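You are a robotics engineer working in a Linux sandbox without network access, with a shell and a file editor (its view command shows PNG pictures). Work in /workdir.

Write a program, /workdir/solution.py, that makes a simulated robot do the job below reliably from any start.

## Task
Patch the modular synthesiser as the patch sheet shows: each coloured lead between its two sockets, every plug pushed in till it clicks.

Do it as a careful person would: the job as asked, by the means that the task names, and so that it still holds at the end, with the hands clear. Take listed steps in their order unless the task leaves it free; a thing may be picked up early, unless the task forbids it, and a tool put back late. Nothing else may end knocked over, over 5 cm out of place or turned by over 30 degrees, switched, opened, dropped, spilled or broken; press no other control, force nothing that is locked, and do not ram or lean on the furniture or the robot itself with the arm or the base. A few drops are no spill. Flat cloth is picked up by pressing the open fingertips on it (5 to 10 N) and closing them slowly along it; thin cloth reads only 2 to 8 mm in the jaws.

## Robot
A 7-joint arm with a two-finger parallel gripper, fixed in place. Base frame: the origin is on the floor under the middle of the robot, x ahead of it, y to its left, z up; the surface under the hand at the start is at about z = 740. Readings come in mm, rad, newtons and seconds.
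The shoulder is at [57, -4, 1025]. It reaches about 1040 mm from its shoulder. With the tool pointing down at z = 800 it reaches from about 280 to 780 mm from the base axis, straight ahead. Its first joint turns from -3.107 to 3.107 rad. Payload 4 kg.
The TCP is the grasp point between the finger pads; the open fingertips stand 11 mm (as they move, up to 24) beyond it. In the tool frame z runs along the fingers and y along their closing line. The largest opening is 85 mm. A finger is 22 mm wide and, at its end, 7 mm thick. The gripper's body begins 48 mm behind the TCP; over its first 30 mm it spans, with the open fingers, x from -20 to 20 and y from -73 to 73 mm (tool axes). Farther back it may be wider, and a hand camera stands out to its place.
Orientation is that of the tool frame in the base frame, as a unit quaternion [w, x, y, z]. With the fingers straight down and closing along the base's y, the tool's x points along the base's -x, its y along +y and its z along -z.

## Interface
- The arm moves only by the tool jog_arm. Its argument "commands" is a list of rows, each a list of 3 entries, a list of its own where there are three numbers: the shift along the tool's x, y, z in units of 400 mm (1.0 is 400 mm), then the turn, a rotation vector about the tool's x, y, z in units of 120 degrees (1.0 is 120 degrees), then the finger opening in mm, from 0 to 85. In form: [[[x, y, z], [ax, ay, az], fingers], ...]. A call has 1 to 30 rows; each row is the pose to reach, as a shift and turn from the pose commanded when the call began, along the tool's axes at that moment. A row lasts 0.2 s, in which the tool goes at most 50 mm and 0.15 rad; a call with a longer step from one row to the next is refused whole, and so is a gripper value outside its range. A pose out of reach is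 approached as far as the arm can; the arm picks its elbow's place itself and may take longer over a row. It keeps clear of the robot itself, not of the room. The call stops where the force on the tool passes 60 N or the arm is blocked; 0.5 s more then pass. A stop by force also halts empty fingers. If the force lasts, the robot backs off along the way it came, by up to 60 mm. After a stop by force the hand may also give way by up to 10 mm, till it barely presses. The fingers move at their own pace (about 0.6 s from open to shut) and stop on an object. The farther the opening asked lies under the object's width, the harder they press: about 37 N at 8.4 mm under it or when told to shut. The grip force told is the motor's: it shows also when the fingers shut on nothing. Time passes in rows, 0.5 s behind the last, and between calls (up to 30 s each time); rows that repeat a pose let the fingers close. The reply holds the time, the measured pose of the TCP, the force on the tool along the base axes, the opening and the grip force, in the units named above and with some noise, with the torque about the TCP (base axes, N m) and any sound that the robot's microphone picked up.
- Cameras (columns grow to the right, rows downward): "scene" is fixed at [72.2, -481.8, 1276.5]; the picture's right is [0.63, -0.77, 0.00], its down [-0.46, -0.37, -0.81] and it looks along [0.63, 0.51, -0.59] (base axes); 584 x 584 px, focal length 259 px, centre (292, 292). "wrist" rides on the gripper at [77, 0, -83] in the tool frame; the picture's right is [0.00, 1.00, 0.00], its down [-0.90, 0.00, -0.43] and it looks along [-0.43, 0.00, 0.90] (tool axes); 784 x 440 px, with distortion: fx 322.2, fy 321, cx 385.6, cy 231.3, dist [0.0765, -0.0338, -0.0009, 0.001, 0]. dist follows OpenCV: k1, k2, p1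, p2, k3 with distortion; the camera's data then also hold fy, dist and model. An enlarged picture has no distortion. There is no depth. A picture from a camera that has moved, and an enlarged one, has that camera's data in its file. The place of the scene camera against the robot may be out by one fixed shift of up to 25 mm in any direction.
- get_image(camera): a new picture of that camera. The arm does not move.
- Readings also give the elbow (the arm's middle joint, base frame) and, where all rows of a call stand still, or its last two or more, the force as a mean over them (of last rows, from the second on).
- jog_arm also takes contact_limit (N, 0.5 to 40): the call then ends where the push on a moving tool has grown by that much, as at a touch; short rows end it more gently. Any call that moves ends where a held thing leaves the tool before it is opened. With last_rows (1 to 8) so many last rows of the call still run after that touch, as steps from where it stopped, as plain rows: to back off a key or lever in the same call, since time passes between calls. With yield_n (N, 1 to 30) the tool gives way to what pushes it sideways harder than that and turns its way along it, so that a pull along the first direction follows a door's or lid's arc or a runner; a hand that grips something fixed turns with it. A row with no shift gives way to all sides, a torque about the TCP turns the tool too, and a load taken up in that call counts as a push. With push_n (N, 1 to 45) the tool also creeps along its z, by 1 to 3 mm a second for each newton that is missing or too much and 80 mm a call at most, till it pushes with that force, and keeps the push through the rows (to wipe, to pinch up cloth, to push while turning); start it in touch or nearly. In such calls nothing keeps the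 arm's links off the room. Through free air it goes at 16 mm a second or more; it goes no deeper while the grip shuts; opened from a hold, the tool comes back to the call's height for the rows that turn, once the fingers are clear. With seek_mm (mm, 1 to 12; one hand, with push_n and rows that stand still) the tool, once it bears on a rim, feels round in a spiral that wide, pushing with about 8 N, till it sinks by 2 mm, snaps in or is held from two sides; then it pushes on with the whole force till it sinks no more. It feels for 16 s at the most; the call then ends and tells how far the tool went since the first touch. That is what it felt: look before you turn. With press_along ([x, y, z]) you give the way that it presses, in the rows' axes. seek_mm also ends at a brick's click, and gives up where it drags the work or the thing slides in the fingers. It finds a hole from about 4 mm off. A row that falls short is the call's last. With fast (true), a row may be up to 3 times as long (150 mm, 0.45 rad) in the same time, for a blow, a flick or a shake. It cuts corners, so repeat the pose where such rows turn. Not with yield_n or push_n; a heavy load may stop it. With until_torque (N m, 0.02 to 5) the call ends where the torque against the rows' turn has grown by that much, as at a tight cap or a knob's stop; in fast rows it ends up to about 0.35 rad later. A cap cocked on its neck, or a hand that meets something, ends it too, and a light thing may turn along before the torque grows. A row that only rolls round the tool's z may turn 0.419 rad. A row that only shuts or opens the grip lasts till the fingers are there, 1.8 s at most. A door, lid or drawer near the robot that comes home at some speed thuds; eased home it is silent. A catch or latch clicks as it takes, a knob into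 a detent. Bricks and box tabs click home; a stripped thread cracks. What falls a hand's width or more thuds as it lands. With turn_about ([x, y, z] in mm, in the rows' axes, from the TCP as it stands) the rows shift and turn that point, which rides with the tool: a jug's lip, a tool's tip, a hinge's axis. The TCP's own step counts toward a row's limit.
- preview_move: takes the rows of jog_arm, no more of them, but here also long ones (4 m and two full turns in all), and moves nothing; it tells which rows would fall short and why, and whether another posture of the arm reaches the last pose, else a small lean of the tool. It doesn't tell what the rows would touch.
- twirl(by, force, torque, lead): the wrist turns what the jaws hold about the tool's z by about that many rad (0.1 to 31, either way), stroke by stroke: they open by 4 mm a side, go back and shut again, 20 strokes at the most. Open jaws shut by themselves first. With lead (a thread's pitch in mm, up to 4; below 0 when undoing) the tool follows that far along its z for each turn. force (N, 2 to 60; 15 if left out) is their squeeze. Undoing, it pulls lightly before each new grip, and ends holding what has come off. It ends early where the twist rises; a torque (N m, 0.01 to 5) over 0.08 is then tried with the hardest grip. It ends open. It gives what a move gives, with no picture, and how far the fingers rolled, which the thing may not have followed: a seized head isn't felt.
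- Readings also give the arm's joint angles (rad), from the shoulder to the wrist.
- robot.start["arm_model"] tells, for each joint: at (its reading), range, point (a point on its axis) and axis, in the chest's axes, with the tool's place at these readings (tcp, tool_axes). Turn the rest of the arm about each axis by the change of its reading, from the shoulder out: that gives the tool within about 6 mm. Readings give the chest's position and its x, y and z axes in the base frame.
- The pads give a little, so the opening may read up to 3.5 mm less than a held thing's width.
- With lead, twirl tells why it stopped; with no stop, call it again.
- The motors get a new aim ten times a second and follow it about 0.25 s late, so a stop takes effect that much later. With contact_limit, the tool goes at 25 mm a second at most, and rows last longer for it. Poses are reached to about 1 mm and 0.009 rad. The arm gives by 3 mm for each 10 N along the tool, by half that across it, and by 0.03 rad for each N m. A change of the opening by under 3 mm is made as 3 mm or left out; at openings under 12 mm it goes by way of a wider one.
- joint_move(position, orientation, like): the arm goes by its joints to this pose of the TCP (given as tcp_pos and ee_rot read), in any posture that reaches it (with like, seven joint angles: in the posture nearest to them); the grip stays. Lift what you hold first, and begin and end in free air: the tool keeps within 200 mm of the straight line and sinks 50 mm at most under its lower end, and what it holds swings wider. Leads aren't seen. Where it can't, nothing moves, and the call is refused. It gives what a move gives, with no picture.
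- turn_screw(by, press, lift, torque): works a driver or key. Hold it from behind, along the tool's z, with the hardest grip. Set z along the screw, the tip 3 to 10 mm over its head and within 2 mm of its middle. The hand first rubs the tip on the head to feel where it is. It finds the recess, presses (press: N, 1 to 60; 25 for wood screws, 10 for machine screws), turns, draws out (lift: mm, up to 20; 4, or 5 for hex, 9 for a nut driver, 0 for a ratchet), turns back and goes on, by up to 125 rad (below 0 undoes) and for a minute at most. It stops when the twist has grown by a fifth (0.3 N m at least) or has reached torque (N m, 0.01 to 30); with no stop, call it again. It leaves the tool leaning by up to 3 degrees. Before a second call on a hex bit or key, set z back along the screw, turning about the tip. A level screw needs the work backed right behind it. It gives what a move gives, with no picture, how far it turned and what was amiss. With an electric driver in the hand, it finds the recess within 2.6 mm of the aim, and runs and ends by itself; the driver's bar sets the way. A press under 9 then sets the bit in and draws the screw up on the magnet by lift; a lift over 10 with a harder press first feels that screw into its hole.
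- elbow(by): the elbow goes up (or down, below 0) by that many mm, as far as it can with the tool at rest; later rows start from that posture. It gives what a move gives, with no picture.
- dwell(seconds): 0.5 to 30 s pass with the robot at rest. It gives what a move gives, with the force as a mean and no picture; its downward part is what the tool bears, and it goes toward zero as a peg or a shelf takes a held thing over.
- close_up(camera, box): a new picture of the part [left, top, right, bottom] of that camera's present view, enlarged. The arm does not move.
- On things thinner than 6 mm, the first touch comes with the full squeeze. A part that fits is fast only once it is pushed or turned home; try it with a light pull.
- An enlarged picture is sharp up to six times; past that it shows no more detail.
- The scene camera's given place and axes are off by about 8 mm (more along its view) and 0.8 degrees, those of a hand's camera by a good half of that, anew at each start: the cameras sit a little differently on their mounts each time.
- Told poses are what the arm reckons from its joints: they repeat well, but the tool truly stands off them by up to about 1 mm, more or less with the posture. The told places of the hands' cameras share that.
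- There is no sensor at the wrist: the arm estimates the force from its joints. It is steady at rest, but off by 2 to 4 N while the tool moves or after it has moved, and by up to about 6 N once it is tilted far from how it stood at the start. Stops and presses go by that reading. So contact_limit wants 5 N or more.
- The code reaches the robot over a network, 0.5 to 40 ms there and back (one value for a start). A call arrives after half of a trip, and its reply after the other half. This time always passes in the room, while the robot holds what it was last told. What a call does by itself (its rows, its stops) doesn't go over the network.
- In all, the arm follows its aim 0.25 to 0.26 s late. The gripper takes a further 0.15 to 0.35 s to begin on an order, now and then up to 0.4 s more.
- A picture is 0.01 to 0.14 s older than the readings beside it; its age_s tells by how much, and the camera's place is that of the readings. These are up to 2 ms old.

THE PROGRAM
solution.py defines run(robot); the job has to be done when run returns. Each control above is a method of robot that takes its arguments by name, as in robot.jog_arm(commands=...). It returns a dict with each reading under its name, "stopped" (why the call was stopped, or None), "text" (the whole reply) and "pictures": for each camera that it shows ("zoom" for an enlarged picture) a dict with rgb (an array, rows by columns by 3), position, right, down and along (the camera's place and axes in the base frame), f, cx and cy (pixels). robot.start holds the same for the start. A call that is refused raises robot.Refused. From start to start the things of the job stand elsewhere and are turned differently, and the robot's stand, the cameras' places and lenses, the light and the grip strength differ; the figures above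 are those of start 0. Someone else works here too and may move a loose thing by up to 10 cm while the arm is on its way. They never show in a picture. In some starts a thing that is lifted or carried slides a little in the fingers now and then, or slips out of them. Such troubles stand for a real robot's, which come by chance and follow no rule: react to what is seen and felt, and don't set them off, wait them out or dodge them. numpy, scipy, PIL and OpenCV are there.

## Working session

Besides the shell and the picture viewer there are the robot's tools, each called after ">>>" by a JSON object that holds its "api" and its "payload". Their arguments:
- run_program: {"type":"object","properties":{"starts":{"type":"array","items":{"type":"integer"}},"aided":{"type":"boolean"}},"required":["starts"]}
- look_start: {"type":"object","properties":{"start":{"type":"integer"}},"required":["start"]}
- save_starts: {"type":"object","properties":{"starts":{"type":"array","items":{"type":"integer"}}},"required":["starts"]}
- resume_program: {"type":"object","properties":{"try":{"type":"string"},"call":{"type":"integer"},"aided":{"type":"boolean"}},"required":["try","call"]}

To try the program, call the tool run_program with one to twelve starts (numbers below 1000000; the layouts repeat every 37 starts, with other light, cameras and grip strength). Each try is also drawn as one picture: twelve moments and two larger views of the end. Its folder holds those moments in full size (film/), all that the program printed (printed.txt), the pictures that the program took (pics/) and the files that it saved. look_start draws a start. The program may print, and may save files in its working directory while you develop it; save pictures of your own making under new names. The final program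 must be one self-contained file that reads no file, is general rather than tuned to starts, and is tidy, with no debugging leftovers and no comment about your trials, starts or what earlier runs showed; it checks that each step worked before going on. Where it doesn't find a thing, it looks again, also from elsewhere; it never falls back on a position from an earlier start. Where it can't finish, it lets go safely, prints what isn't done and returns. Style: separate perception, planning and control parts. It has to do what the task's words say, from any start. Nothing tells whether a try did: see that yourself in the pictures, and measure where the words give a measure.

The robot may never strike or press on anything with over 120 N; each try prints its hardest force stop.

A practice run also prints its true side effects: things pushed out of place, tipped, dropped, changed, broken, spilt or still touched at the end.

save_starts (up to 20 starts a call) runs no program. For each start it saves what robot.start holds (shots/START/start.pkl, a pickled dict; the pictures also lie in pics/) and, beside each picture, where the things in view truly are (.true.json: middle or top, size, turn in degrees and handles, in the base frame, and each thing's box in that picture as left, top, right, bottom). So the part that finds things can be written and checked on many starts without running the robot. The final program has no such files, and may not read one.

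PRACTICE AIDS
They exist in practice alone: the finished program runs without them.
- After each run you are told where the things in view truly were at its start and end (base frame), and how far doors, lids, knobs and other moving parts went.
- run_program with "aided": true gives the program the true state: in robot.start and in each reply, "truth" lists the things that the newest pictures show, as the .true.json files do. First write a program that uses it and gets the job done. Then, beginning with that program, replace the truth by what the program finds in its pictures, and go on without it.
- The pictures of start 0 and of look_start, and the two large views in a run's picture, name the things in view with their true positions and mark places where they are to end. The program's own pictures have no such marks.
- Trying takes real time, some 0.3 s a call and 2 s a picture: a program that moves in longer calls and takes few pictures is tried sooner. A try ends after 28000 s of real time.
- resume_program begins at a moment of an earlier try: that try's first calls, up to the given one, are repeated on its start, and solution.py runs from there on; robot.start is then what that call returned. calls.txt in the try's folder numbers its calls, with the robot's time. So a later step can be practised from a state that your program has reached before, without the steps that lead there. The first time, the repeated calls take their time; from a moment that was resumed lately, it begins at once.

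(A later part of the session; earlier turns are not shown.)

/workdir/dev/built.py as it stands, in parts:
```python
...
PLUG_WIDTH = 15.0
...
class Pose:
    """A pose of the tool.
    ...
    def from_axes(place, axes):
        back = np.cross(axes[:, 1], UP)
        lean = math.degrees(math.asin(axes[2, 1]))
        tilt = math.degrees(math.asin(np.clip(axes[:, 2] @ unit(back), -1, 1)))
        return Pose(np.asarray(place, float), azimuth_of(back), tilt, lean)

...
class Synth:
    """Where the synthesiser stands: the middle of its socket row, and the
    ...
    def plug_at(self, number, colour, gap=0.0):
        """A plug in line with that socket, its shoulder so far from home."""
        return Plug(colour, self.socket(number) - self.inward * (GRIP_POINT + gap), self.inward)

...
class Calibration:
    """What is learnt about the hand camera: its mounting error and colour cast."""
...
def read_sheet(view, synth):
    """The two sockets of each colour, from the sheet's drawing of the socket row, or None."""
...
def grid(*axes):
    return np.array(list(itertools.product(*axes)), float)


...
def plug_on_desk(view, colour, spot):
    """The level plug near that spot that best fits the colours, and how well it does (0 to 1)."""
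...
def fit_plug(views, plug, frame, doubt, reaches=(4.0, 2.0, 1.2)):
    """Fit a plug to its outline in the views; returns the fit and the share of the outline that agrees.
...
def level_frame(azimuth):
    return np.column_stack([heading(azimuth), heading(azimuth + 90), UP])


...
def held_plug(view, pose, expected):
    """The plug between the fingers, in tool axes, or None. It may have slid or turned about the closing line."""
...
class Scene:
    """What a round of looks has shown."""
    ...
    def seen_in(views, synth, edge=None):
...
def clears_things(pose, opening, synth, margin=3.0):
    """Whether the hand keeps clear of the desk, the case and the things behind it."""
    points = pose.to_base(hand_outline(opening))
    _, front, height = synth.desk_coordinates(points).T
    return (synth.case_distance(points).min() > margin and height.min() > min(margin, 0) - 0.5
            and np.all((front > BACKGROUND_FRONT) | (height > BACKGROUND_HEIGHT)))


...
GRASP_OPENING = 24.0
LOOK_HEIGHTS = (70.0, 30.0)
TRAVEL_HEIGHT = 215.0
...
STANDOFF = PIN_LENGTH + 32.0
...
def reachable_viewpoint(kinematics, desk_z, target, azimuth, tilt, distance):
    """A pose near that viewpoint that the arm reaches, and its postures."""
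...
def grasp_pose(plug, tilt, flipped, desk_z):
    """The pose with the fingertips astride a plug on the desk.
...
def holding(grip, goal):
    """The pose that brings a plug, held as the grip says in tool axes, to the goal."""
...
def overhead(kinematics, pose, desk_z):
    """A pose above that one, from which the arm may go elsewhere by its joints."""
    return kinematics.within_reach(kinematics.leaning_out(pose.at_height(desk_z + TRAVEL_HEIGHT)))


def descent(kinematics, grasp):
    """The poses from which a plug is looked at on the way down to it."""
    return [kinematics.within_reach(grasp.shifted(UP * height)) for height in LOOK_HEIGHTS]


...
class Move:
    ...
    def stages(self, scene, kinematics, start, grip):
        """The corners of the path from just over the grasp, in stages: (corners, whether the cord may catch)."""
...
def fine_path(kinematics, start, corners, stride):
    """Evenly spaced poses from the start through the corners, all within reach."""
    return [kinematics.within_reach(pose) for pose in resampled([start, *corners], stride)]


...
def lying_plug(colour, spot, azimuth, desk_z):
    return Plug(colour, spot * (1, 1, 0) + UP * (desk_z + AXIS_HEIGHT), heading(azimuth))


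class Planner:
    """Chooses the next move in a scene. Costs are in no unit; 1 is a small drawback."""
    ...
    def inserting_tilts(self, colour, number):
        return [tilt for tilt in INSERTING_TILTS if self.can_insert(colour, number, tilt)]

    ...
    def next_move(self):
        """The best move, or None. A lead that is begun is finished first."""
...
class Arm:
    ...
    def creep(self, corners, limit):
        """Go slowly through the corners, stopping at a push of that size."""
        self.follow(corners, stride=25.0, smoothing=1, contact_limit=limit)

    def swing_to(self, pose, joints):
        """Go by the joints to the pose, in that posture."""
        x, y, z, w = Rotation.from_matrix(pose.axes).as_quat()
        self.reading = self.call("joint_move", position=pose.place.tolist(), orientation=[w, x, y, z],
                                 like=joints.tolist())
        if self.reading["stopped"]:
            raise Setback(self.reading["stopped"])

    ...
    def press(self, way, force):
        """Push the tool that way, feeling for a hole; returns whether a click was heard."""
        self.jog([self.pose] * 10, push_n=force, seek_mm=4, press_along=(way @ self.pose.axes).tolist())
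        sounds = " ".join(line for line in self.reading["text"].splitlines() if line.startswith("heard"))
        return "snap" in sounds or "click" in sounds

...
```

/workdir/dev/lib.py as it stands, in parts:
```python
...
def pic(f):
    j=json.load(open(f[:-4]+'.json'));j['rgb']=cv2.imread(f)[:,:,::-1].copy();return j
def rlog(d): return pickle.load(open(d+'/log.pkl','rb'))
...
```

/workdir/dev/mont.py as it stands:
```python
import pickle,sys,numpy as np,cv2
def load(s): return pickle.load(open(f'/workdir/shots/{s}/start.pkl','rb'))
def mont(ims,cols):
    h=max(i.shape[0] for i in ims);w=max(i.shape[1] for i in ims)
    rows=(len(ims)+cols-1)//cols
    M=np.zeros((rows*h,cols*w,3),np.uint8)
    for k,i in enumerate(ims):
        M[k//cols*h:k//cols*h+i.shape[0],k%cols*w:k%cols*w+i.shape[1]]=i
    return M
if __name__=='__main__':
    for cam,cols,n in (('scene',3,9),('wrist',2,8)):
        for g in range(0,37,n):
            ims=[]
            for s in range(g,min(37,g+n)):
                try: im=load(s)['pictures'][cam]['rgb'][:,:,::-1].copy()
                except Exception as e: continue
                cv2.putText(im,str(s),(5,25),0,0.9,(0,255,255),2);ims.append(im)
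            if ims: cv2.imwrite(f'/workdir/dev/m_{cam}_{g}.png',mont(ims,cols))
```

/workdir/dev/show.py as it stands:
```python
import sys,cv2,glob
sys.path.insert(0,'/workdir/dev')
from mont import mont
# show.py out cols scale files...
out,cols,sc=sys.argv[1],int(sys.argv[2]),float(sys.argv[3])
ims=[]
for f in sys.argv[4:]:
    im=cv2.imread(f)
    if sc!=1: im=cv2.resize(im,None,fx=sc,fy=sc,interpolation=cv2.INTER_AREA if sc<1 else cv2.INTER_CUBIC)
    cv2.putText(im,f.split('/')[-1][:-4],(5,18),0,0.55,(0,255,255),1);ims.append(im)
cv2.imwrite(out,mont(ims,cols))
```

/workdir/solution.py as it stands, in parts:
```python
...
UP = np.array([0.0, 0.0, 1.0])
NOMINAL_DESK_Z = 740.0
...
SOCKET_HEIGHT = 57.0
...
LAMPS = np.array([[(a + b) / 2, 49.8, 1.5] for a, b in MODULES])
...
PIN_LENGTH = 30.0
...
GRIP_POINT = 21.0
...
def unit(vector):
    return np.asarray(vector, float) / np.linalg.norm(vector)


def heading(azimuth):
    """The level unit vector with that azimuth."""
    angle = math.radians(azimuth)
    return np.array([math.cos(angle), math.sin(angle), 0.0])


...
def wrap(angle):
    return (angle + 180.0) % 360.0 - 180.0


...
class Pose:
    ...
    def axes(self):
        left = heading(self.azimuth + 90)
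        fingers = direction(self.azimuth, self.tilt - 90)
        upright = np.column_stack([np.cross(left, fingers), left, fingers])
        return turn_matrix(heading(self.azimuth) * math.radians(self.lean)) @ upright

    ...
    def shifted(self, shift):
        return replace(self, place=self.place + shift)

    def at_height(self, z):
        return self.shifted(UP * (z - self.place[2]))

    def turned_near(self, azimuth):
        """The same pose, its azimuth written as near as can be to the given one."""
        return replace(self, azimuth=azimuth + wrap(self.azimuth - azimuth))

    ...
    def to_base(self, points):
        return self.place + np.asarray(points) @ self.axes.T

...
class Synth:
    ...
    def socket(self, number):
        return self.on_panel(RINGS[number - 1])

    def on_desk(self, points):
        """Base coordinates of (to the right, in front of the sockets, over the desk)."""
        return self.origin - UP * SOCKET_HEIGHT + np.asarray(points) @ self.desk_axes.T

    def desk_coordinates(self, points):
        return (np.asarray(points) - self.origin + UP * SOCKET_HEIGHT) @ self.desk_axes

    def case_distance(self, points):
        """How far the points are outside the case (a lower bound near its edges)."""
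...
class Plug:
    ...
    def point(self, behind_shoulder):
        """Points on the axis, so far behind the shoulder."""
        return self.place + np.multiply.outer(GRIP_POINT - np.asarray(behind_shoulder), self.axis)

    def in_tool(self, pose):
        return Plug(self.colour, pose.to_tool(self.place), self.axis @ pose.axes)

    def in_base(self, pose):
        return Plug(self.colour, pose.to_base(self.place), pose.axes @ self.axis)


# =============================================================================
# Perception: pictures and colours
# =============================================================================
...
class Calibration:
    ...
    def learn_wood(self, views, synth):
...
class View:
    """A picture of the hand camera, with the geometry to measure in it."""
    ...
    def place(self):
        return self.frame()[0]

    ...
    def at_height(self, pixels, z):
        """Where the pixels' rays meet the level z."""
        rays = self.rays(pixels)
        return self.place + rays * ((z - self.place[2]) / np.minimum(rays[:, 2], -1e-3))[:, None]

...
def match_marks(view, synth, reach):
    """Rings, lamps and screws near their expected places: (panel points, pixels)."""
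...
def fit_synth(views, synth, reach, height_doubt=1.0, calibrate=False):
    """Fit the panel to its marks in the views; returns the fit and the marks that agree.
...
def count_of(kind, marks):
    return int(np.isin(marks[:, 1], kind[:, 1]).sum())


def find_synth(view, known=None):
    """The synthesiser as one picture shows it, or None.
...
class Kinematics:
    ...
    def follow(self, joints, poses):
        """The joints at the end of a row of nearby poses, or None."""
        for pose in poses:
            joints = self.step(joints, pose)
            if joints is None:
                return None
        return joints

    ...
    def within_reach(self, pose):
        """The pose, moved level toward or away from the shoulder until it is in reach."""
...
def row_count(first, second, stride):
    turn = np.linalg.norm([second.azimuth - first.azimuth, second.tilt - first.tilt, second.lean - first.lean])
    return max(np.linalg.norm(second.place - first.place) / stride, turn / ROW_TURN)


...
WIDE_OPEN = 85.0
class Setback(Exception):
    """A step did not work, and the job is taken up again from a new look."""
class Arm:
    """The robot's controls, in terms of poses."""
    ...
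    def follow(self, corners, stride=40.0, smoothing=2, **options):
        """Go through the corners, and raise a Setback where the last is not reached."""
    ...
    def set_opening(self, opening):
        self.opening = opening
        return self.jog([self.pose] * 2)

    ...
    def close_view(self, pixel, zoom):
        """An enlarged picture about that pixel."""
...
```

```bash
cd /workdir/dev; cat > src/80_job.py <<'E'


# =============================================================================
# Control: the job
# =============================================================================

MOST_ROUNDS = 45
MOST_IDLE_ROUNDS = 14
PUSH_FORCES = (30.0, 45.0)
TOUCH_LIMIT, CORD_LIMIT = 8.0, 14.0

# Looks, as (target in desk coordinates, azimuth against the synthesiser's, tilt, distance).
DESK_LOOKS = (((0, 60, 20), 0, 6, 400), ((-370, 50, 0), 20, 0, 400), ((370, 50, 0), -25, 0, 400))
PANEL_LOOKS = (((-60, 0, 57), -45, 22, 340), ((60, 0, 57), 30, 22, 340))
SHEET_LOOKS = (((0, -260, 200), -5, 40, 480), ((0, -260, 200), -20, 35, 420), ((0, -260, 160), 15, 45, 540))
SEARCH_LOOKS = (((-150, 120, 0), -30, 0, 330), ((150, 120, 0), -60, 0, 330),
                ((-480, -20, 0), 0, 15, 430), ((480, -20, 0), -40, 15, 430))


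class GiveUp(Exception):
    """The job cannot go on."""


class Job:
    """Looks, lets the planner choose a move, makes it, and looks again, till every plug is home."""

    def __init__(self, robot):
        self.arm = Arm(robot)
        self.kinematics = self.arm.kinematics
        self.start_view = View(robot.start["pictures"]["wrist"], self.arm.calibration)
        self.synth = None
        self.scene = None
        self.patch = {}
        self.clicked = set()
        self.failures = []
        self.trail = []

    @property
    def desk_z(self):
        return self.synth.desk_z if self.synth else NOMINAL_DESK_Z

    # ---- going about with empty fingers

    def rise(self):
        pose = self.arm.pose
        if pose.place[2] < self.desk_z + TRAVEL_HEIGHT - 5:
            clear = self.kinematics.within_reach(pose.at_height(max(pose.place[2], self.desk_z + 120)))
            self.arm.follow([clear, overhead(self.kinematics, pose, self.desk_z)])

    def travel(self, pose, posture):
        self.rise()
        self.arm.swing_to(pose, posture)

    def look(self, target, azimuth, tilt, distance):
        """A picture of the target, or None where the arm does not get there."""
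        pose, postures = reachable_viewpoint(self.kinematics, self.desk_z, target, azimuth, tilt, distance)
        for posture in sorted(postures, key=lambda joints: np.abs(joints - self.arm.joints).sum()):
            try:
                self.travel(pose, posture)
                self.arm.set_opening(WIDE_OPEN)
                return self.arm.view()
            except Setback as setback:
                print("A look failed:", setback)
        return None

    def looks(self, table):
        for target, azimuth, tilt, distance in table:
            view = self.look(self.synth.on_desk(target), self.synth.azimuth + azimuth, tilt, distance)
            if view:
                yield view

    # ---- finding out how things stand

    def search_synth(self, view):
        """Find the synthesiser in that picture, or else look round for it."""
        centre = self.synth.origin if self.synth else self.arm.pose.place
        bearing = self.kinematics.bearing(centre)
        for turn, reach in [*grid((0, -30, 30), (560, 430)), *grid((-60, 60), (520,)), (None, None)]:
            synth = find_synth(view, self.synth) if view else None
            if synth:
                return synth
            if reach:
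                target = self.kinematics.shoulder * (1, 1, 0) + heading(bearing + turn) * reach
                view = self.look(target + UP * (self.desk_z + SOCKET_HEIGHT), bearing + turn - 10, 5, 430)
        raise GiveUp("the synthesiser was not found")

    def calibrate(self):
        """Fit the camera's mount and the panel together, from views that agree on where the panel is."""
        for _ in range(3):
            views = list(self.looks(PANEL_LOOKS + DESK_LOOKS[::-1]))
            self.arm.calibration.mount = np.zeros(6)
            synth = self.synth
            for reach in (9, 3.5, 3.5):
                synth, _ = fit_synth(views, synth, reach, height_doubt=10, calibrate=True)
            close = views[:len(PANEL_LOOKS)] + views[-1:]
            if all(count_of(LAMPS, match_marks(view, synth, 2.5)[0]) >= 3 for view in close):
                self.synth = synth
                self.arm.calibration.learn_wood(views, synth)
                return
            self.synth = self.search_synth(views[-1] if views else None)
        raise GiveUp("the panel could not be measured")

    def read_patch(self):
        for look in SHEET_LOOKS:
            for _ in self.looks([look]):
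                for zoom in (1.7, 1.2):
                    patch = read_sheet(self.arm.close_view(self.synth.on_desk(look[0]), zoom), self.synth)
                    if patch:
                        return patch
        raise GiveUp("the patch sheet could not be read")

    def missing_plugs(self):
        """The colours of which fewer than two plugs are in sight."""
        seated = [colour for colour, _ in self.scene.seated.values()]
        return [colour for colour in self.patch if seated.count(colour) + len(self.scene.loose[colour]) < 2]

    def survey(self):
        """Look at the panel and the desk; at less where a begun lead is in sight, at more where plugs are not."""
        views = list(self.looks(DESK_LOOKS[:1]))
        self.synth = self.search_synth(views[0] if views else None)
        edge = self.scene.edge if self.scene else None
        if edge and views:
            self.scene = Scene.seen_in(views, self.synth, edge)
            for colour, _ in self.scene.seated.values():
                if any(np.linalg.norm(plug.place - self.synth.origin) < 330 for plug in self.scene.loose[colour]):
                    return
        views += self.looks(DESK_LOOKS[1:])
        self.scene = Scene.seen_in(views, self.synth, edge)
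        for look in SEARCH_LOOKS:
            if self.missing_plugs():
                views += self.looks([look])
                self.scene = Scene.seen_in(views, self.synth, self.scene.edge)

    def unfinished(self):
        """The sockets that do not yet have their plug home, with the colour that belongs there."""
        def home(number, colour):
            seen, gap = self.scene.seated.get(number, (None, 0))
            return seen == colour and gap < 4.5 and number in self.clicked
        return {number: colour for colour, sockets in self.patch.items() for number in sockets
                if not (self.scene and home(number, colour))}

    # ---- handling a plug

    def sight_plug(self, plug, earlier_views):
        """The plug as a close look, and those before it, show it."""
        view = self.arm.close_view(plug.place, 2.5)
        found, score = plug_on_desk(view, plug.colour, plug.place)
        if score < 0.3:
            raise Setback(f"the {plug.colour} plug is not where it was seen")
        views = [*earlier_views, view]
        found, agreement = fit_plug(views, found, level_frame(found.azimuth), (6, 6, 4, 8, 15))
        if agreement < 0.5 or abs(wrap(found.azimuth - plug.azimuth)) > 40:
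            raise Setback(f"the {plug.colour} plug does not lie as it was seen")
        return found, view

    def sight_grip(self, expected):
        """How the plug sits between the fingers."""
        pose = self.arm.pose
        grip = held_plug(self.arm.close_view(pose.to_base(expected.place), 3.5), pose, expected)
        if grip is None or not self.arm.holds_plug:
            raise Setback(f"the {expected.colour} plug is not held properly")
        return grip

    def pick_up(self, move):
        """Take the move's plug off the desk; returns the grip."""
        arm = self.arm
        self.travel(overhead(self.kinematics, move.grasp(self.desk_z), self.desk_z), move.posture)
        arm.set_opening(GRASP_OPENING + 12)
        views = []
        for level in range(len(LOOK_HEIGHTS)):
            arm.follow([descent(self.kinematics, move.grasp(self.desk_z))[level]], stride=25.0)
            plug, view = self.sight_plug(move.plug, views)
            views.append(view)
            move = replace(move, plug=plug)
        grasp = move.grasp(self.desk_z)
        arm.set_opening(GRASP_OPENING)
        try:
            arm.creep([grasp.shifted(UP * 20), grasp], TOUCH_LIMIT)
        except Setback:
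            if np.linalg.norm(arm.pose.place - grasp.place) > 4.5:
                raise
        grip = move.plug.in_tool(arm.pose)
        self.trail = [arm.pose]
        arm.set_opening(0.0)
        if not arm.holds_plug:
            raise Setback(f"the fingers shut to {arm.width:.1f} mm on the {move.plug.colour} plug")
        self.carry([self.kinematics.within_reach(grasp.shifted(UP * 25))], cautious=True)
        return self.sight_grip(grip)

    def carry(self, corners, cautious):
        """Take the held plug through the corners, noting the way so that it can be brought back."""
        here = self.arm.pose.turned_near(self.trail[-1].azimuth)
        turns = 360 * round((here.azimuth - corners[0].azimuth) / 360)
        path = fine_path(self.kinematics, here, [replace(c, azimuth=c.azimuth + turns) for c in corners], 25.0)
        try:
            if cautious:
                self.arm.creep(path, CORD_LIMIT)
            else:
                self.arm.follow(path, stride=25.0, smoothing=6)
        finally:
            reached = self.arm.pose
            nearest = np.argmin([row_count(reached.turned_near(pose.azimuth), pose, 25.0) for pose in path])
            self.trail += path[:nearest + 1]
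        if not self.arm.holds_plug:
            raise Setback("the plug has slipped out of the fingers")

    def let_go(self):
        """Open the fingers a little and draw them off the plug."""
        self.arm.set_opening(GRASP_OPENING)
        self.trail = []
        pose = self.arm.pose
        self.arm.follow([pose.shifted(unit(UP - pose.axes[:, 2]) * 35)], stride=15.0)

    def sight_panel(self):
        """Measure the panel anew from close by."""
        view = self.arm.view()
        synth, _ = fit_synth([view], self.synth, 6, height_doubt=0.5)
        synth, marks = fit_synth([view], synth, 3, height_doubt=0.5)
        if count_of(LAMPS, marks) < 1 or len(marks) < 5:
            raise Setback("the panel is not where it was seen")
        self.synth = replace(self.synth, origin=synth.origin * (1, 1, 0) + UP * self.synth.origin[2],
                             azimuth=synth.azimuth)
        return synth

    def push_home(self, number, grip):
        """Push till the plug clicks; returns how far it then stands out from home."""
        for force in PUSH_FORCES:
            if self.arm.press(self.synth.inward, force):
                self.clicked.add(number)
            grip = self.sight_grip(grip)
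            gap = (self.synth.socket(number) - grip.in_base(self.arm.pose).point(0)) @ self.synth.inward
            if number in self.clicked or gap > PIN_LENGTH - 5:
                break
        return gap

    def insert(self, number, grip):
        """From before the socket, bring the pin into it and push it home."""
        for _ in range(3):
            synth = self.sight_panel()
            for gap in (PIN_LENGTH + 14, PIN_LENGTH + 3):
                grip = self.sight_grip(grip)
                pose = holding(grip, synth.plug_at(number, grip.colour, gap))
                if not clears_things(pose.shifted(synth.inward * (gap - 12)), PLUG_WIDTH, synth, 0.0):
                    raise Setback("the plug has turned too far in the fingers")
                self.arm.creep([pose], CORD_LIMIT)
            self.clicked.discard(number)
            if self.push_home(number, grip) < PIN_LENGTH - 12 or number in self.clicked:
                return
            self.arm.follow([holding(grip, synth.plug_at(number, grip.colour, STANDOFF))], stride=10.0)
        raise Setback(f"the pin did not find socket {number}")

    def make(self, move):
        grip = self.pick_up(move)
        for corners, cautious in move.stages(self.scene, self.kinematics, self.arm.pose, grip):
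            self.carry(corners, cautious)
        if move.socket:
            self.insert(move.socket, grip)
        self.let_go()

    def press_again(self, number):
        """Take hold of a plug that is in its socket but has not clicked, and push it home."""
        colour, gap = self.scene.seated[number]
        plug = self.synth.plug_at(number, colour, max(gap, 0.0))
        for tilt in Planner(self.scene, self.patch, self.kinematics, []).inserting_tilts(colour, number):
            level = lying_plug(colour, np.zeros(3), 0, 0)
            grip = level.in_tool(grasp_pose(level, tilt, False, 0).shifted(np.array([-3.0, 0, -3.0])))
            pose = holding(grip, plug)
            entry = overhead(self.kinematics, pose, self.desk_z)
            above = pose.shifted(UP * 45)
            for posture in self.kinematics.postures(entry):
                if self.kinematics.follow(posture, fine_path(self.kinematics, entry, [above, pose], 40)) is not None:
                    self.travel(entry, posture)
                    self.arm.set_opening(GRASP_OPENING)
                    self.arm.follow([above], stride=25.0)
                    self.arm.creep([holding(grip, self.sight_panel().plug_at(number, colour, max(gap, 0.0)))],
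                                   TOUCH_LIMIT)
                    self.arm.set_opening(0.0)
                    self.clicked.discard(number)
                    if self.push_home(number, grip) < 1.5:
                        self.clicked.add(number)
                    self.let_go()
                    return
        raise Setback(f"the plug in socket {number} is out of reach")

    def recover(self):
        """After a setback: bring a held plug back to where it lay, and get the hand clear."""
        arm = self.arm
        try:
            in_socket = self.synth.case_distance(arm.pose.place) < GRIP_POINT + PIN_LENGTH - 8
            if arm.opening == 0 and arm.width > 2 and len(self.trail) > 1 and not in_socket:
                arm.follow(self.trail[:0:-1], stride=25.0)
                arm.creep([self.trail[0].shifted(UP * 2)], TOUCH_LIMIT)
        except Setback as setback:
            print("The plug could not be laid back:", setback)
        try:
            if arm.opening == 0:
                self.let_go()
            self.rise()
        except Setback as setback:
            print("The hand could not be drawn back:", setback)

    # ---- the whole

    def one_round(self):
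        """Do the next step towards the patch."""
        for number, colour in self.unfinished().items():
            if self.scene.seated.get(number, (None,))[0] == colour:
                return self.press_again(number)
        move = Planner(self.scene, self.patch, self.kinematics, self.failures).next_move()
        if move is None:
            raise Setback("no loose plug can be taken")
        try:
            self.make(move)
        except Setback:
            self.failures.append(move.plug.place)
            raise

    def work(self):
        self.synth = self.search_synth(self.start_view)
        self.calibrate()
        self.patch = self.read_patch()
        fewest, idle_rounds = math.inf, 0
        for _ in range(MOST_ROUNDS):
            self.survey()
            left = len(self.unfinished())
            if not left:
                return
            idle_rounds = 0 if left < fewest else idle_rounds + 1
            fewest = min(fewest, left)
            if idle_rounds > MOST_IDLE_ROUNDS:
                break
            try:
                self.one_round()
            except Setback as setback:
                print("Setback:", setback)
                self.recover()
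        raise GiveUp("too many steps failed")


def run(robot):
    job = Job(robot)
    try:
        job.work()
        print("Patched:", ", ".join(f"{colour} {a} to {b}" for colour, (a, b) in job.patch.items()))
    except (GiveUp, Setback) as reason:
        job.recover()
        left = ", ".join(f"{colour} in socket {number}" for number, colour in job.unfinished().items())
        print(f"Stopped, as {reason}. Not done: {left or 'the whole patch'}.")
E
cat > dbg.py <<'E'


# ---- development wrapper
import time as _time, pickle as _pickle, traceback as _tb
_lines=[]
_print=print
def print(*a):
    s=' '.join(str(x) for x in a);_lines.append(f'[{len(_R.log)-1}|{_R.t:.0f}] '+s)
class _Rec:
    def __init__(s,robot): s._r=robot;s.start=robot.start;s.Refused=robot.Refused;s.log=[('start',{},s._strip(robot.start))];s.t=0;s.truth={}
    def _strip(s,r):
        r=dict(r);r['pictures']={c:{k:v for k,v in p.items() if k!='rgb'} for c,p in r.get('pictures',{}).items()};return r
    def __getattr__(s,name):
        f=getattr(s._r,name)
        def g(**kw):
            r=f(**kw);s.log.append((name,kw,s._strip(r)));s.t=r.get('t',s.t)
            x=[l for l in r.get('text','').splitlines() if l.startswith(('heard','stopped','the tool went'))]
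            if x: print('   ~',name,' | '.join(x)[:170])
            return r
        return g
def _fmt(j,x):
    if isinstance(x,Move):
        d=j.synth.desk_coordinates
        return f'{x.plug.colour}@{d(x.plug.place).round()} az{wrap(x.plug.azimuth-j.synth.azimuth):.0f} tilt{x.tilt} f{int(x.flipped)} -> {x.socket or d(x.goal.place).round()} park{None if x.park is None else d(x.park)[:2].round()} turn{x.turn:.0f}'
    if isinstance(x,Plug): return f'{x.place.round(1)} th{math.degrees(math.atan2(x.axis[2],-x.axis[0])):.1f}'
    if isinstance(x,float): return f'{x:.1f}'
    return str(x)
def _trace(name,before=False):
    f=getattr(Job,name)
    def g(j,*a,**k):
        if before: print(name,*[_fmt(j,x) for x in a])
        r=f(j,*a,**k)
        if name=='survey':
            d=j.synth.desk_coordinates;_states.append((len(_R.log)-1,j.synth.origin,j.synth.azimuth,j.arm.calibration.mount.copy(),j.arm.calibration.wood,j.scene.edge))
            print('survey',{n:(c[0],round(float(g_),1)) for n,(c,g_) in j.scene.seated.items()},' '.join(f'{c[0]}({d(p.place)[0]:.0f},{d(p.place)[1]:.0f},{wrap(p.azimuth-j.synth.azimuth):.0f})' for c,ps in j.scene.loose.items() for p in ps))
            if len(_states)>=_MAXROUNDS: raise GiveUp('round limit of the test')
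        elif name=='sight_plug': print('  plug',j.synth.desk_coordinates(r[0].place).round(1),f'az{wrap(r[0].azimuth-j.synth.azimuth):.1f} p{r[0].pitch:.1f}')
        elif name=='sight_panel': print('  panel',r.origin.round(1),round(r.azimuth,2))
        elif not before: print(' ',name,_fmt(j,r))
        return r
    setattr(Job,name,g)
_states=[];_MAXROUNDS=99
for _n in ('survey','sight_plug','sight_grip','sight_panel','push_home'): _trace(_n)
for _n in ('make','press_again'): _trace(_n,True)
_run=run
def run(robot):
    global _R
    _R=_Rec(robot);t0=_time.time();np.set_printoptions(suppress=True)
    try: _run(_R)
    except Exception: print(_tb.format_exc())
    finally:
        _pickle.dump(_R.log,open('log.pkl','wb'));_pickle.dump(_states,open('states.pkl','wb'))
        open('trace.txt','w').write('\n'.join(_lines)+'\n')
        _print(_lines[-1][-300:],'| setbacks',sum('Setback:' in l for l in _lines),'| real',round(_time.time()-t0))
E
cat > mk.sh <<'E'
#!/bin/bash
# mk.sh [maxrounds]  -> debug build ; mk.sh final -> clean build
cd /workdir/dev
if [ "$1" = final ]; then cat src/*.py > ../solution.py; else cat src/*.py dbg.py | sed "s/_MAXROUNDS=99/_MAXROUNDS=${1:-99}/" > ../solution.py; fi
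python -c "import ast;ast.parse(open('/workdir/solution.py').read())"; wc -l ../solution.py
E
chmod +x mk.sh; ./mk.sh 5
```

```text
1817 ../solution.py
```

>>> {"api": "run_program", "payload": {"starts": [13,2], "aided": true}}

```text
start 13: the program ran to its end; ended at 379 s after 136 calls; force stops 0; side effects: none; picture: runs/008_start13/film.png
truly, at the start (base frame, mm): red synthesiser lead middle [473.0, -317.0, 743.0]; red synthesiser plug middle [353.0, -306.0, 747.0], turned -84.0 degrees; red synthesiser plug middle [358.0, -352.0, 747.0], turned -84.0 degrees; yellow synthesiser lead middle [530.0, 324.0, 743.0]; yellow synthesiser plug middle [414.0, 394.0, 747.0], turned -112.0 degrees; yellow synthesiser plug middle [397.0, 352.0, 747.0], turned -112.0 degrees; blue synthesiser lead middle [356.0, -56.0, 743.0]; blue synthesiser plug middle [287.0, -155.0, 747.0], turned -24.0 degrees; blue synthesiser plug middle [329.0, -173.0, 747.0], turned -24.0 degrees; green synthesiser lead middle [455.0, 157.0, 743.0]; green synthesiser plug middle [347.0, 210.0, 747.0], turned -105.0 degrees; green synthesiser plug middle [335.0, 165.0, 747.0], turned -105.0 degrees; purple synthesiser lead middle [517.0, -472.0, 743.0]; purple synthesiser plug middle [398.0, -454.0, 747.0], turned -88.0 degrees; purple synthesiser plug middle [399.0, -500.0, 747.0], turned -88.0 degrees; modular synthesiser middle [529.0, -55.0, 804.0], turned -99.0 degrees
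truly, at the end (base frame, mm): red synthesiser lead middle [473.0, -317.0, 743.0]; red synthesiser plug middle [353.0, -306.0, 747.0], turned -84.0 degrees; red synthesiser plug middle [358.0, -352.0, 747.0], turned -84.0 degrees; yellow synthesiser lead middle [530.0, 324.0, 743.0]; yellow synthesiser plug middle [414.0, 394.0, 747.0], turned -112.0 degrees; yellow synthesiser plug middle [397.0, 352.0, 747.0], turned -112.0 degrees; blue synthesiser lead middle [367.0, -2.0, 745.0]; blue synthesiser plug middle [332.0, -111.0, 748.0], turned -1.0 degrees; blue synthesiser plug middle [361.0, -123.0, 748.0], turned -13.0 degrees; green synthesiser lead middle [455.0, 157.0, 743.0]; green synthesiser plug middle [347.0, 210.0, 747.0], turned -105.0 degrees; green synthesiser plug middle [335.0, 165.0, 747.0], turned -105.0 degrees; purple synthesiser lead middle [517.0, -472.0, 743.0]; purple synthesiser plug middle [398.0, -454.0, 747.0], turned -88.0 degrees; purple synthesiser plug middle [399.0, -500.0, 747.0], turned -88.0 degrees
[135|379] Stopped, as round limit of the test. Not done: red in socket 1, red in socket 5, yellow in socket 2, yellow in socket 8, blue in socket 4, blue in socket 6, green in socket 7, green in socket 10, purple in socket 9, purple in socket 11. | setbacks 4 | real 441

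start 2: the program ran to its end; ended at 338 s after 124 calls; force stops 0; side effects: none; picture: runs/008_start2/film.png
truly, at the start (base frame, mm): red synthesiser lead middle [621.0, 270.0, 743.0]; red synthesiser plug middle [525.0, 198.0, 747.0], turned -42.0 degrees; red synthesiser plug middle [559.0, 167.0, 747.0], turned -42.0 degrees; yellow synthesiser lead middle [153.0, 770.0, 745.0]; yellow synthesiser plug middle [23.0, 694.0, 747.0], turned -54.0 degrees; yellow synthesiser plug middle [88.0, 676.0, 747.0], turned -66.0 degrees; blue synthesiser lead middle [286.0, 508.0, 743.0]; blue synthesiser plug middle [283.0, 387.0, 747.0], turned 10.0 degrees; blue synthesiser plug middle [328.0, 395.0, 747.0], turned 10.0 degrees; green synthesiser lead middle [157.0, 698.0, 743.0]; green synthesiser plug middle [74.0, 611.0, 747.0], turned -36.0 degrees; green synthesiser plug middle [112.0, 586.0, 747.0], turned -32.0 degrees; purple synthesiser lead middle [740.0, 219.0, 743.0]; purple synthesiser plug middle [699.0, 106.0, 747.0], turned -9.0 degrees; purple synthesiser plug middle [744.0, 99.0, 747.0], turned -9.0 degrees; modular synthesiser middle [487.0, 500.0, 804.0], turned -52.0 degrees
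truly, at the end (base frame, mm): red synthesiser lead middle [611.0, 262.0, 762.0]; red synthesiser plug middle [527.0, 182.0, 748.0], turned -27.0 degrees; red synthesiser plug middle [558.0, 167.0, 748.0], turned -63.0 degrees; yellow synthesiser lead middle [153.0, 770.0, 745.0]; yellow synthesiser plug middle [23.0, 694.0, 747.0], turned -54.0 degrees; yellow synthesiser plug middle [88.0, 676.0, 747.0], turned -66.0 degrees; blue synthesiser lead middle [297.0, 515.0, 744.0]; blue synthesiser plug middle [309.0, 398.0, 747.0], turned 21.0 degrees; blue synthesiser plug middle [330.0, 401.0, 748.0], turned 1.0 degrees; green synthesiser lead middle [157.0, 698.0, 743.0]; green synthesiser plug middle [74.0, 611.0, 747.0], turned -36.0 degrees; green synthesiser plug middle [112.0, 586.0, 747.0], turned -32.0 degrees; purple synthesiser lead middle [743.0, 207.0, 744.0]; purple synthesiser plug middle [698.0, 106.0, 748.0], turned -7.0 degrees; purple synthesiser plug middle [739.0, 78.0, 748.0], turned -12.0 degrees
[124|338] Stopped, as round limit of the test. Not done: red in socket 1, red in socket 5, yellow in socket 2, yellow in socket 8, blue in socket 4, blue in socket 6, green in socket 7, green in socket 10, purple in socket 9, purple in socket 11. | setbacks 4 | real 383
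```

```bash
cd /workdir; cut -c1-260 runs/008_start13/trace.txt | head -40; echo; cut -c1-200 runs/008_start2/trace.txt | grep -v survey | head -50
```

```text
[8|32] A look failed: joint_move was refused: it found no way there; nothing moved
[19|63] survey {} r(317,49,-165) r(272,60,-165) y(-423,106,166) y(-378,116,169) b(123,158,-107) b(135,114,-110) g(-231,144,174) g(-185,149,174) p(458,-15,-170) p(413,-7,-170)
[19|63] make blue@[123. 158.   7.] az-107 tilt18.0 f0 -> 4 park[200. 120.] turn107
[23|75]   plug [125.9 159.8   5. ] az-104.6 p-5.7
[25|76]   plug [125.8 159.5   6.2] az-104.6 p-10.9
[30|82]   sight_grip [ 3.6 -0.4 19.9] th9.3
[35|111] Setback: the panel is not where it was seen
[48|144] survey {} r(272,61,-165) r(316,49,-165) y(-378,116,168) y(-423,106,167) b(124,159,-98) b(124,90,-84) g(-232,145,173) g(-186,150,173) p(412,-6,-170) p(458,-15,-170)
[48|144] make blue@[124.  90.   7.] az-84 tilt18.0 f0 -> 4 park[200. 120.] turn84
[52|155]   plug [128.1  89.4   4.2] az-82.8 p-3.6
[54|156]   plug [128.9  89.3   3.5] az-82.8 p-1.5
[59|162]   sight_grip [ 2.2 -0.6 23.7] th11.6
[64|190] Setback: the panel is not where it was seen
[77|221] survey {} r(272,60,-165) r(316,49,-165) y(-423,106,167) y(-378,116,169) b(107,127,-87) b(124,85,-104) g(-232,145,173) g(-186,150,174) p(412,-6,-170) p(458,-15,-170)
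[77|221] make blue@[107. 127.   7.] az-87 tilt18.0 f0 -> 4 park[200.  95.] turn87
[81|232]   plug [110.3 127.4   5.2] az-85.3 p-4.2
[83|233]   plug [110.6 127.2   5.1] az-85.0 p-4.7
[88|239]   sight_grip [ 4.5 -0.1 21. ] th23.4
[93|268] Setback: the panel is not where it was seen
[106|300] survey {} r(317,49,-165) r(272,61,-166) y(-378,116,169) y(-423,105,166) b(106,130,-72) b(81,94,-90) g(-232,145,174) g(-186,150,174) p(413,-6,-170) p(458,-14,-171)
[106|300] make blue@[81. 94.  7.] az-90 tilt18.0 f0 -> 4 park[200.  95.] turn90
[110|311]   plug [85.3 94.6  4.1] az-83.9 p-5.8
[112|312]   plug [82.5 94.4  7.3] az-84.1 p-7.9
[117|318]   sight_grip [ 3.9 -0.9 16.7] th16.8
[122|346] Setback: the panel is not where it was seen
[135|379] survey {} r(272,60,-166) r(317,49,-165) y(-378,117,169) y(-423,106,167) b(73,126,-84) b(80,91,-100) g(-232,145,174) g(-186,150,174) p(412,-6,-170) p(458,-15,-170)
[135|379] Stopped, as round limit of the test. Not done: red in socket 1, red in socket 5, yellow in socket 2, yellow in socket 8, blue in socket 4, blue in socket 6, green in socket 7, green in socket 10, purple in socket 9, purple in socket 11.

[19|33] make blue@[-25. 122.   7.] az-119 tilt18.0 f0 -> 4 park[200.  95.] turn119
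[23|48]   plug [-21.8 123.9   5.2] az-117.3 p-9.6
[25|49]   plug [-20.8 124.5   4. ] az-117.6 p-9.9
[30|56]   sight_grip [ 5.7  0.6 17.5] th13.7
[35|85] Setback: the panel is not where it was seen
[38|98]    ~ jog_arm stopped in row 2: the force on the tool changed by as much as was asked; the commanded pose now lies on the row's line, as far along as the tool got
[38|98] The plug could not be laid back: stopped in row 2: the force on the tool changed by as much as was asked; the commanded pose now lies on the row's line, as far along as the tool got
[48|120] make purple@[433.   1.   7.] az-140 tilt18.0 f0 -> 9 park[410.  45.] turn-220
[52|133]   plug [433.1   1.5   8.1] az-136.9 p-5.9
[54|134]   plug [432.9   1.3   8.6] az-136.8 p-6.0
[59|141]   sight_grip [ 2.9  0.8 16.2] th15.8
[65|176] Setback: the panel is not where it was seen
[79|213] make red@[305.  70.   7.] az-170 tilt27.0 f0 -> 1 park[122.  95.] turn170
[83|227]   plug [305.4  70.7   9.2] az-170.0 p-4.5
[85|229]   plug [305.2  70.6   9.2] az-170.1 p-4.4
[90|235]   sight_grip [ 0.7  0.6 20.2] th23.6
[95|264] Setback: the panel is not where it was seen
[108|301] make blue@[-40. 137.   7.] az-108 tilt18.0 f0 -> 4 park[200.  95.] turn108
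[112|315]   plug [-38.2 137.7   6.4] az-105.9 p-7.5
[114|316]   plug [-38.1 137.7   6.4] az-105.9 p-7.9
[116|319]    ~ jog_arm stopped in row 3: the force on the tool changed by as much as was asked; the commanded pose now lies on the row's line, as far along as the tool got
[116|319] Setback: stopped in row 3: the force on the tool changed by as much as was asked; the commanded pose now lies on the row's line, as far along as the tool got
[124|338] Stopped, as round limit of the test. Not done: red in socket 1, red in socket 5, yellow in socket 2, yellow in socket 8, blue in socket 4, blue in socket 6, green in socket 7, green in socke
```

```bash
cd /workdir; python dev/show.py dev/o.png 3 0.7 runs/008_start13/pics/{023_zoom,025_zoom,030_zoom,035_wrist,059_zoom,088_zoom}.png runs/008_start2/pics/{025_zoom,065_wrist,114_zoom}.png; sed -n 1,40p runs/008_start13/calls.txt | cut -c1-110
```

```text
1 11.5 s joint_move
2 11.5 s get_image
3 20.9 s joint_move
4 20.9 s get_image
5 24.6 s joint_move
6 24.6 s get_image
7 31.5 s joint_move
8 31.5 s get_image
9 49.5 s joint_move
10 49.5 s get_image
11 51.9 s joint_move
12 51.9 s get_image
13 52.0 s close_up
14 54.0 s joint_move
15 54.0 s get_image
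16 56.4 s joint_move
17 56.4 s get_image
18 63.2 s joint_move
19 63.2 s get_image
20 71.0 s joint_move
21 72.7 s jog_arm
22 74.6 s jog_arm
23 74.6 s close_up
24 76.0 s jog_arm
25 76.0 s close_up
26 77.3 s jog_arm
27 79.2 s jog_arm
28 80.5 s jog_arm
29 82.2 s jog_arm
30 82.2 s close_up
31 100.4 s jog_arm
32 102.9 s jog_arm
33 108.0 s jog_arm
34 110.8 s jog_arm
35 110.8 s get_image
36 116.0 s jog_arm
37 120.9 s jog_arm
38 122.4 s jog_arm
39 123.8 s jog_arm
40 125.2 s jog_arm[ WARN:0@0.010] global loadsave.cpp:275 findDecoder imread_('runs/008_start13/pics/023_zoom.png'): can't open/read file: check file path/integrity
Traceback (most recent call last):
  File "/workdir/dev/show.py", line 9, in <module>
    if sc!=1: im=cv2.resize(im,None,fx=sc,fy=sc,interpolation=cv2.INTER_AREA if sc<1 else cv2.INTER_CUBIC)
                 ~~~~~~~~~~^^^^^^^^^^^^^^^^^^^^^^^^^^^^^^^^^^^^^^^^^^^^^^^^^^^^^^^^^^^^^^^^^^^^^^^^^^^^^^^
cv2.error: OpenCV(4.12.0) /io/opencv/modules/imgproc/src/resize.cpp:4208: error: (-215:Assertion failed) !ssize.empty() in function 'resize'
```

View /workdir/dev/o.png

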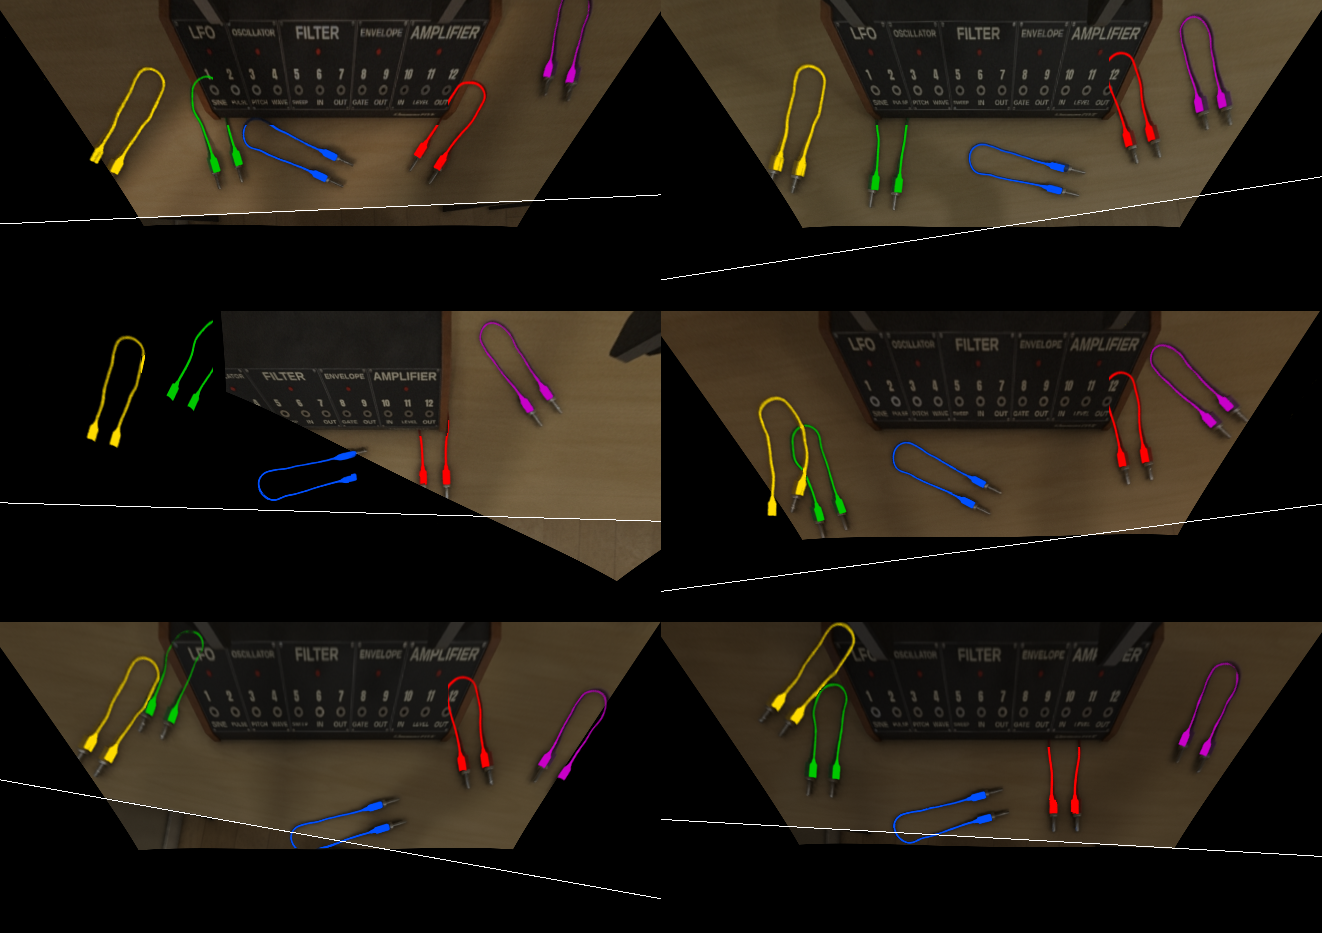

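```bash
cd /workdir; rm dev/o.png; ls runs/008_start13/pics | grep png | tr '\n' ' '; echo; ls runs/008_start2/pics | grep png | tr '\n' ' '; du -sh runs; df -h . | tail -1
```

```text
000_scene.png 000_wrist.png 003_wrist.png 006_wrist.png 008_wrist.png 011_wrist.png 015_wrist.png 017_wrist.png 018_zoom.png 020_wrist.png 023_wrist.png 026_wrist.png 031_zoom.png 033_zoom.png 039_zoom.png 046_wrist.png 058_wrist.png 060_wrist.png 063_wrist.png 068_zoom.png 070_zoom.png 076_zoom.png 083_wrist.png 094_wrist.png 096_wrist.png 098_wrist.png 103_zoom.png 105_zoom.png 110_zoom.png 116_wrist.png 127_wrist.png 129_wrist.png 131_wrist.png 136_zoom.png 138_zoom.png 143_zoom.png 149_wrist.png 159_wrist.png 161_wrist.png 164_wrist.png 
000_scene.png 000_wrist.png 002_wrist.png 005_wrist.png 007_wrist.png 010_wrist.png 012_wrist.png 015_wrist.png 016_zoom.png 018_wrist.png 021_wrist.png 023_wrist.png 028_zoom.png 031_zoom.png 037_zoom.png 044_wrist.png 057_wrist.png 060_wrist.png 062_wrist.png 067_zoom.png 069_zoom.png 075_zoom.png 084_wrist.png 096_wrist.png 099_wrist.png 101_wrist.png 106_zoom.png 108_zoom.png 113_zoom.png 120_wrist.png 131_wrist.png 133_wrist.png 135_wrist.png 140_zoom.png 142_zoom.png 149_wrist.png 151_wrist.png 153_wrist.png 208M	runs
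/dev/vda        252G  1.8G   80G   3% /
```

```bash
cd /workdir/dev; cat >> lib.py <<'E'
def rdir(r): return r if r.startswith('/') else f'/workdir/runs/{r.replace("_","_start")}'
def run_pics(d):
    L=rlog(d);F=sorted((f for f in glob.glob(d+'/pics/*.png') if not f.split('/')[-1].startswith('000')),key=lambda f:int(f.split('/')[-1].split('_')[0]))
    return dict(zip([i for i,x in enumerate(L) if x[0] in('get_image','close_up')],F))
def pose_at(L,i):
    r=next(x[2] for x in L[i::-1] if 'tcp_pos' in x[2]);w,x,y,z=r['ee_rot']
    return Pose.from_axes(r['tcp_pos'],Rotation.from_quat([x,y,z,w]).as_matrix())
def state_at(d,i):
    S=pickle.load(open(d+'/states.pkl','rb'));s=([x for x in S if x[0]<=i] or S[:1])[-1]
    cal=Calibration();cal.mount=s[3];cal.wood=s[4];return cal,Synth(s[1],s[2]),s[5]
def view_at(d,i): return View(pic(run_pics(d)[i]),state_at(d,i)[0])
E
cat > sh.py <<'E'
# sh.py cols scale run:call,call ...   (nearest picture at or before each call)
from lib import *
ims=[];sc=float(sys.argv[2])
for a in sys.argv[3:]:
    r,cs=a.split(':');P=run_pics(rdir(r))
    for c in cs.split(','):
        k=max(i for i in P if i<=int(c));im=cv2.resize(cv2.imread(P[k]),None,fx=sc,fy=sc,interpolation=cv2.INTER_AREA)
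        cv2.putText(im,f'{r}:{k}',(5,16),0,0.5,(0,255,255),1);ims.append(im)
cv2.imwrite('/workdir/dev/o.png',mont(ims,int(sys.argv[1])))
E
python sh.py 3 0.7 008_13:23,25,30,35,59,88 008_2:25,65,114
```

```text
(no output)
```

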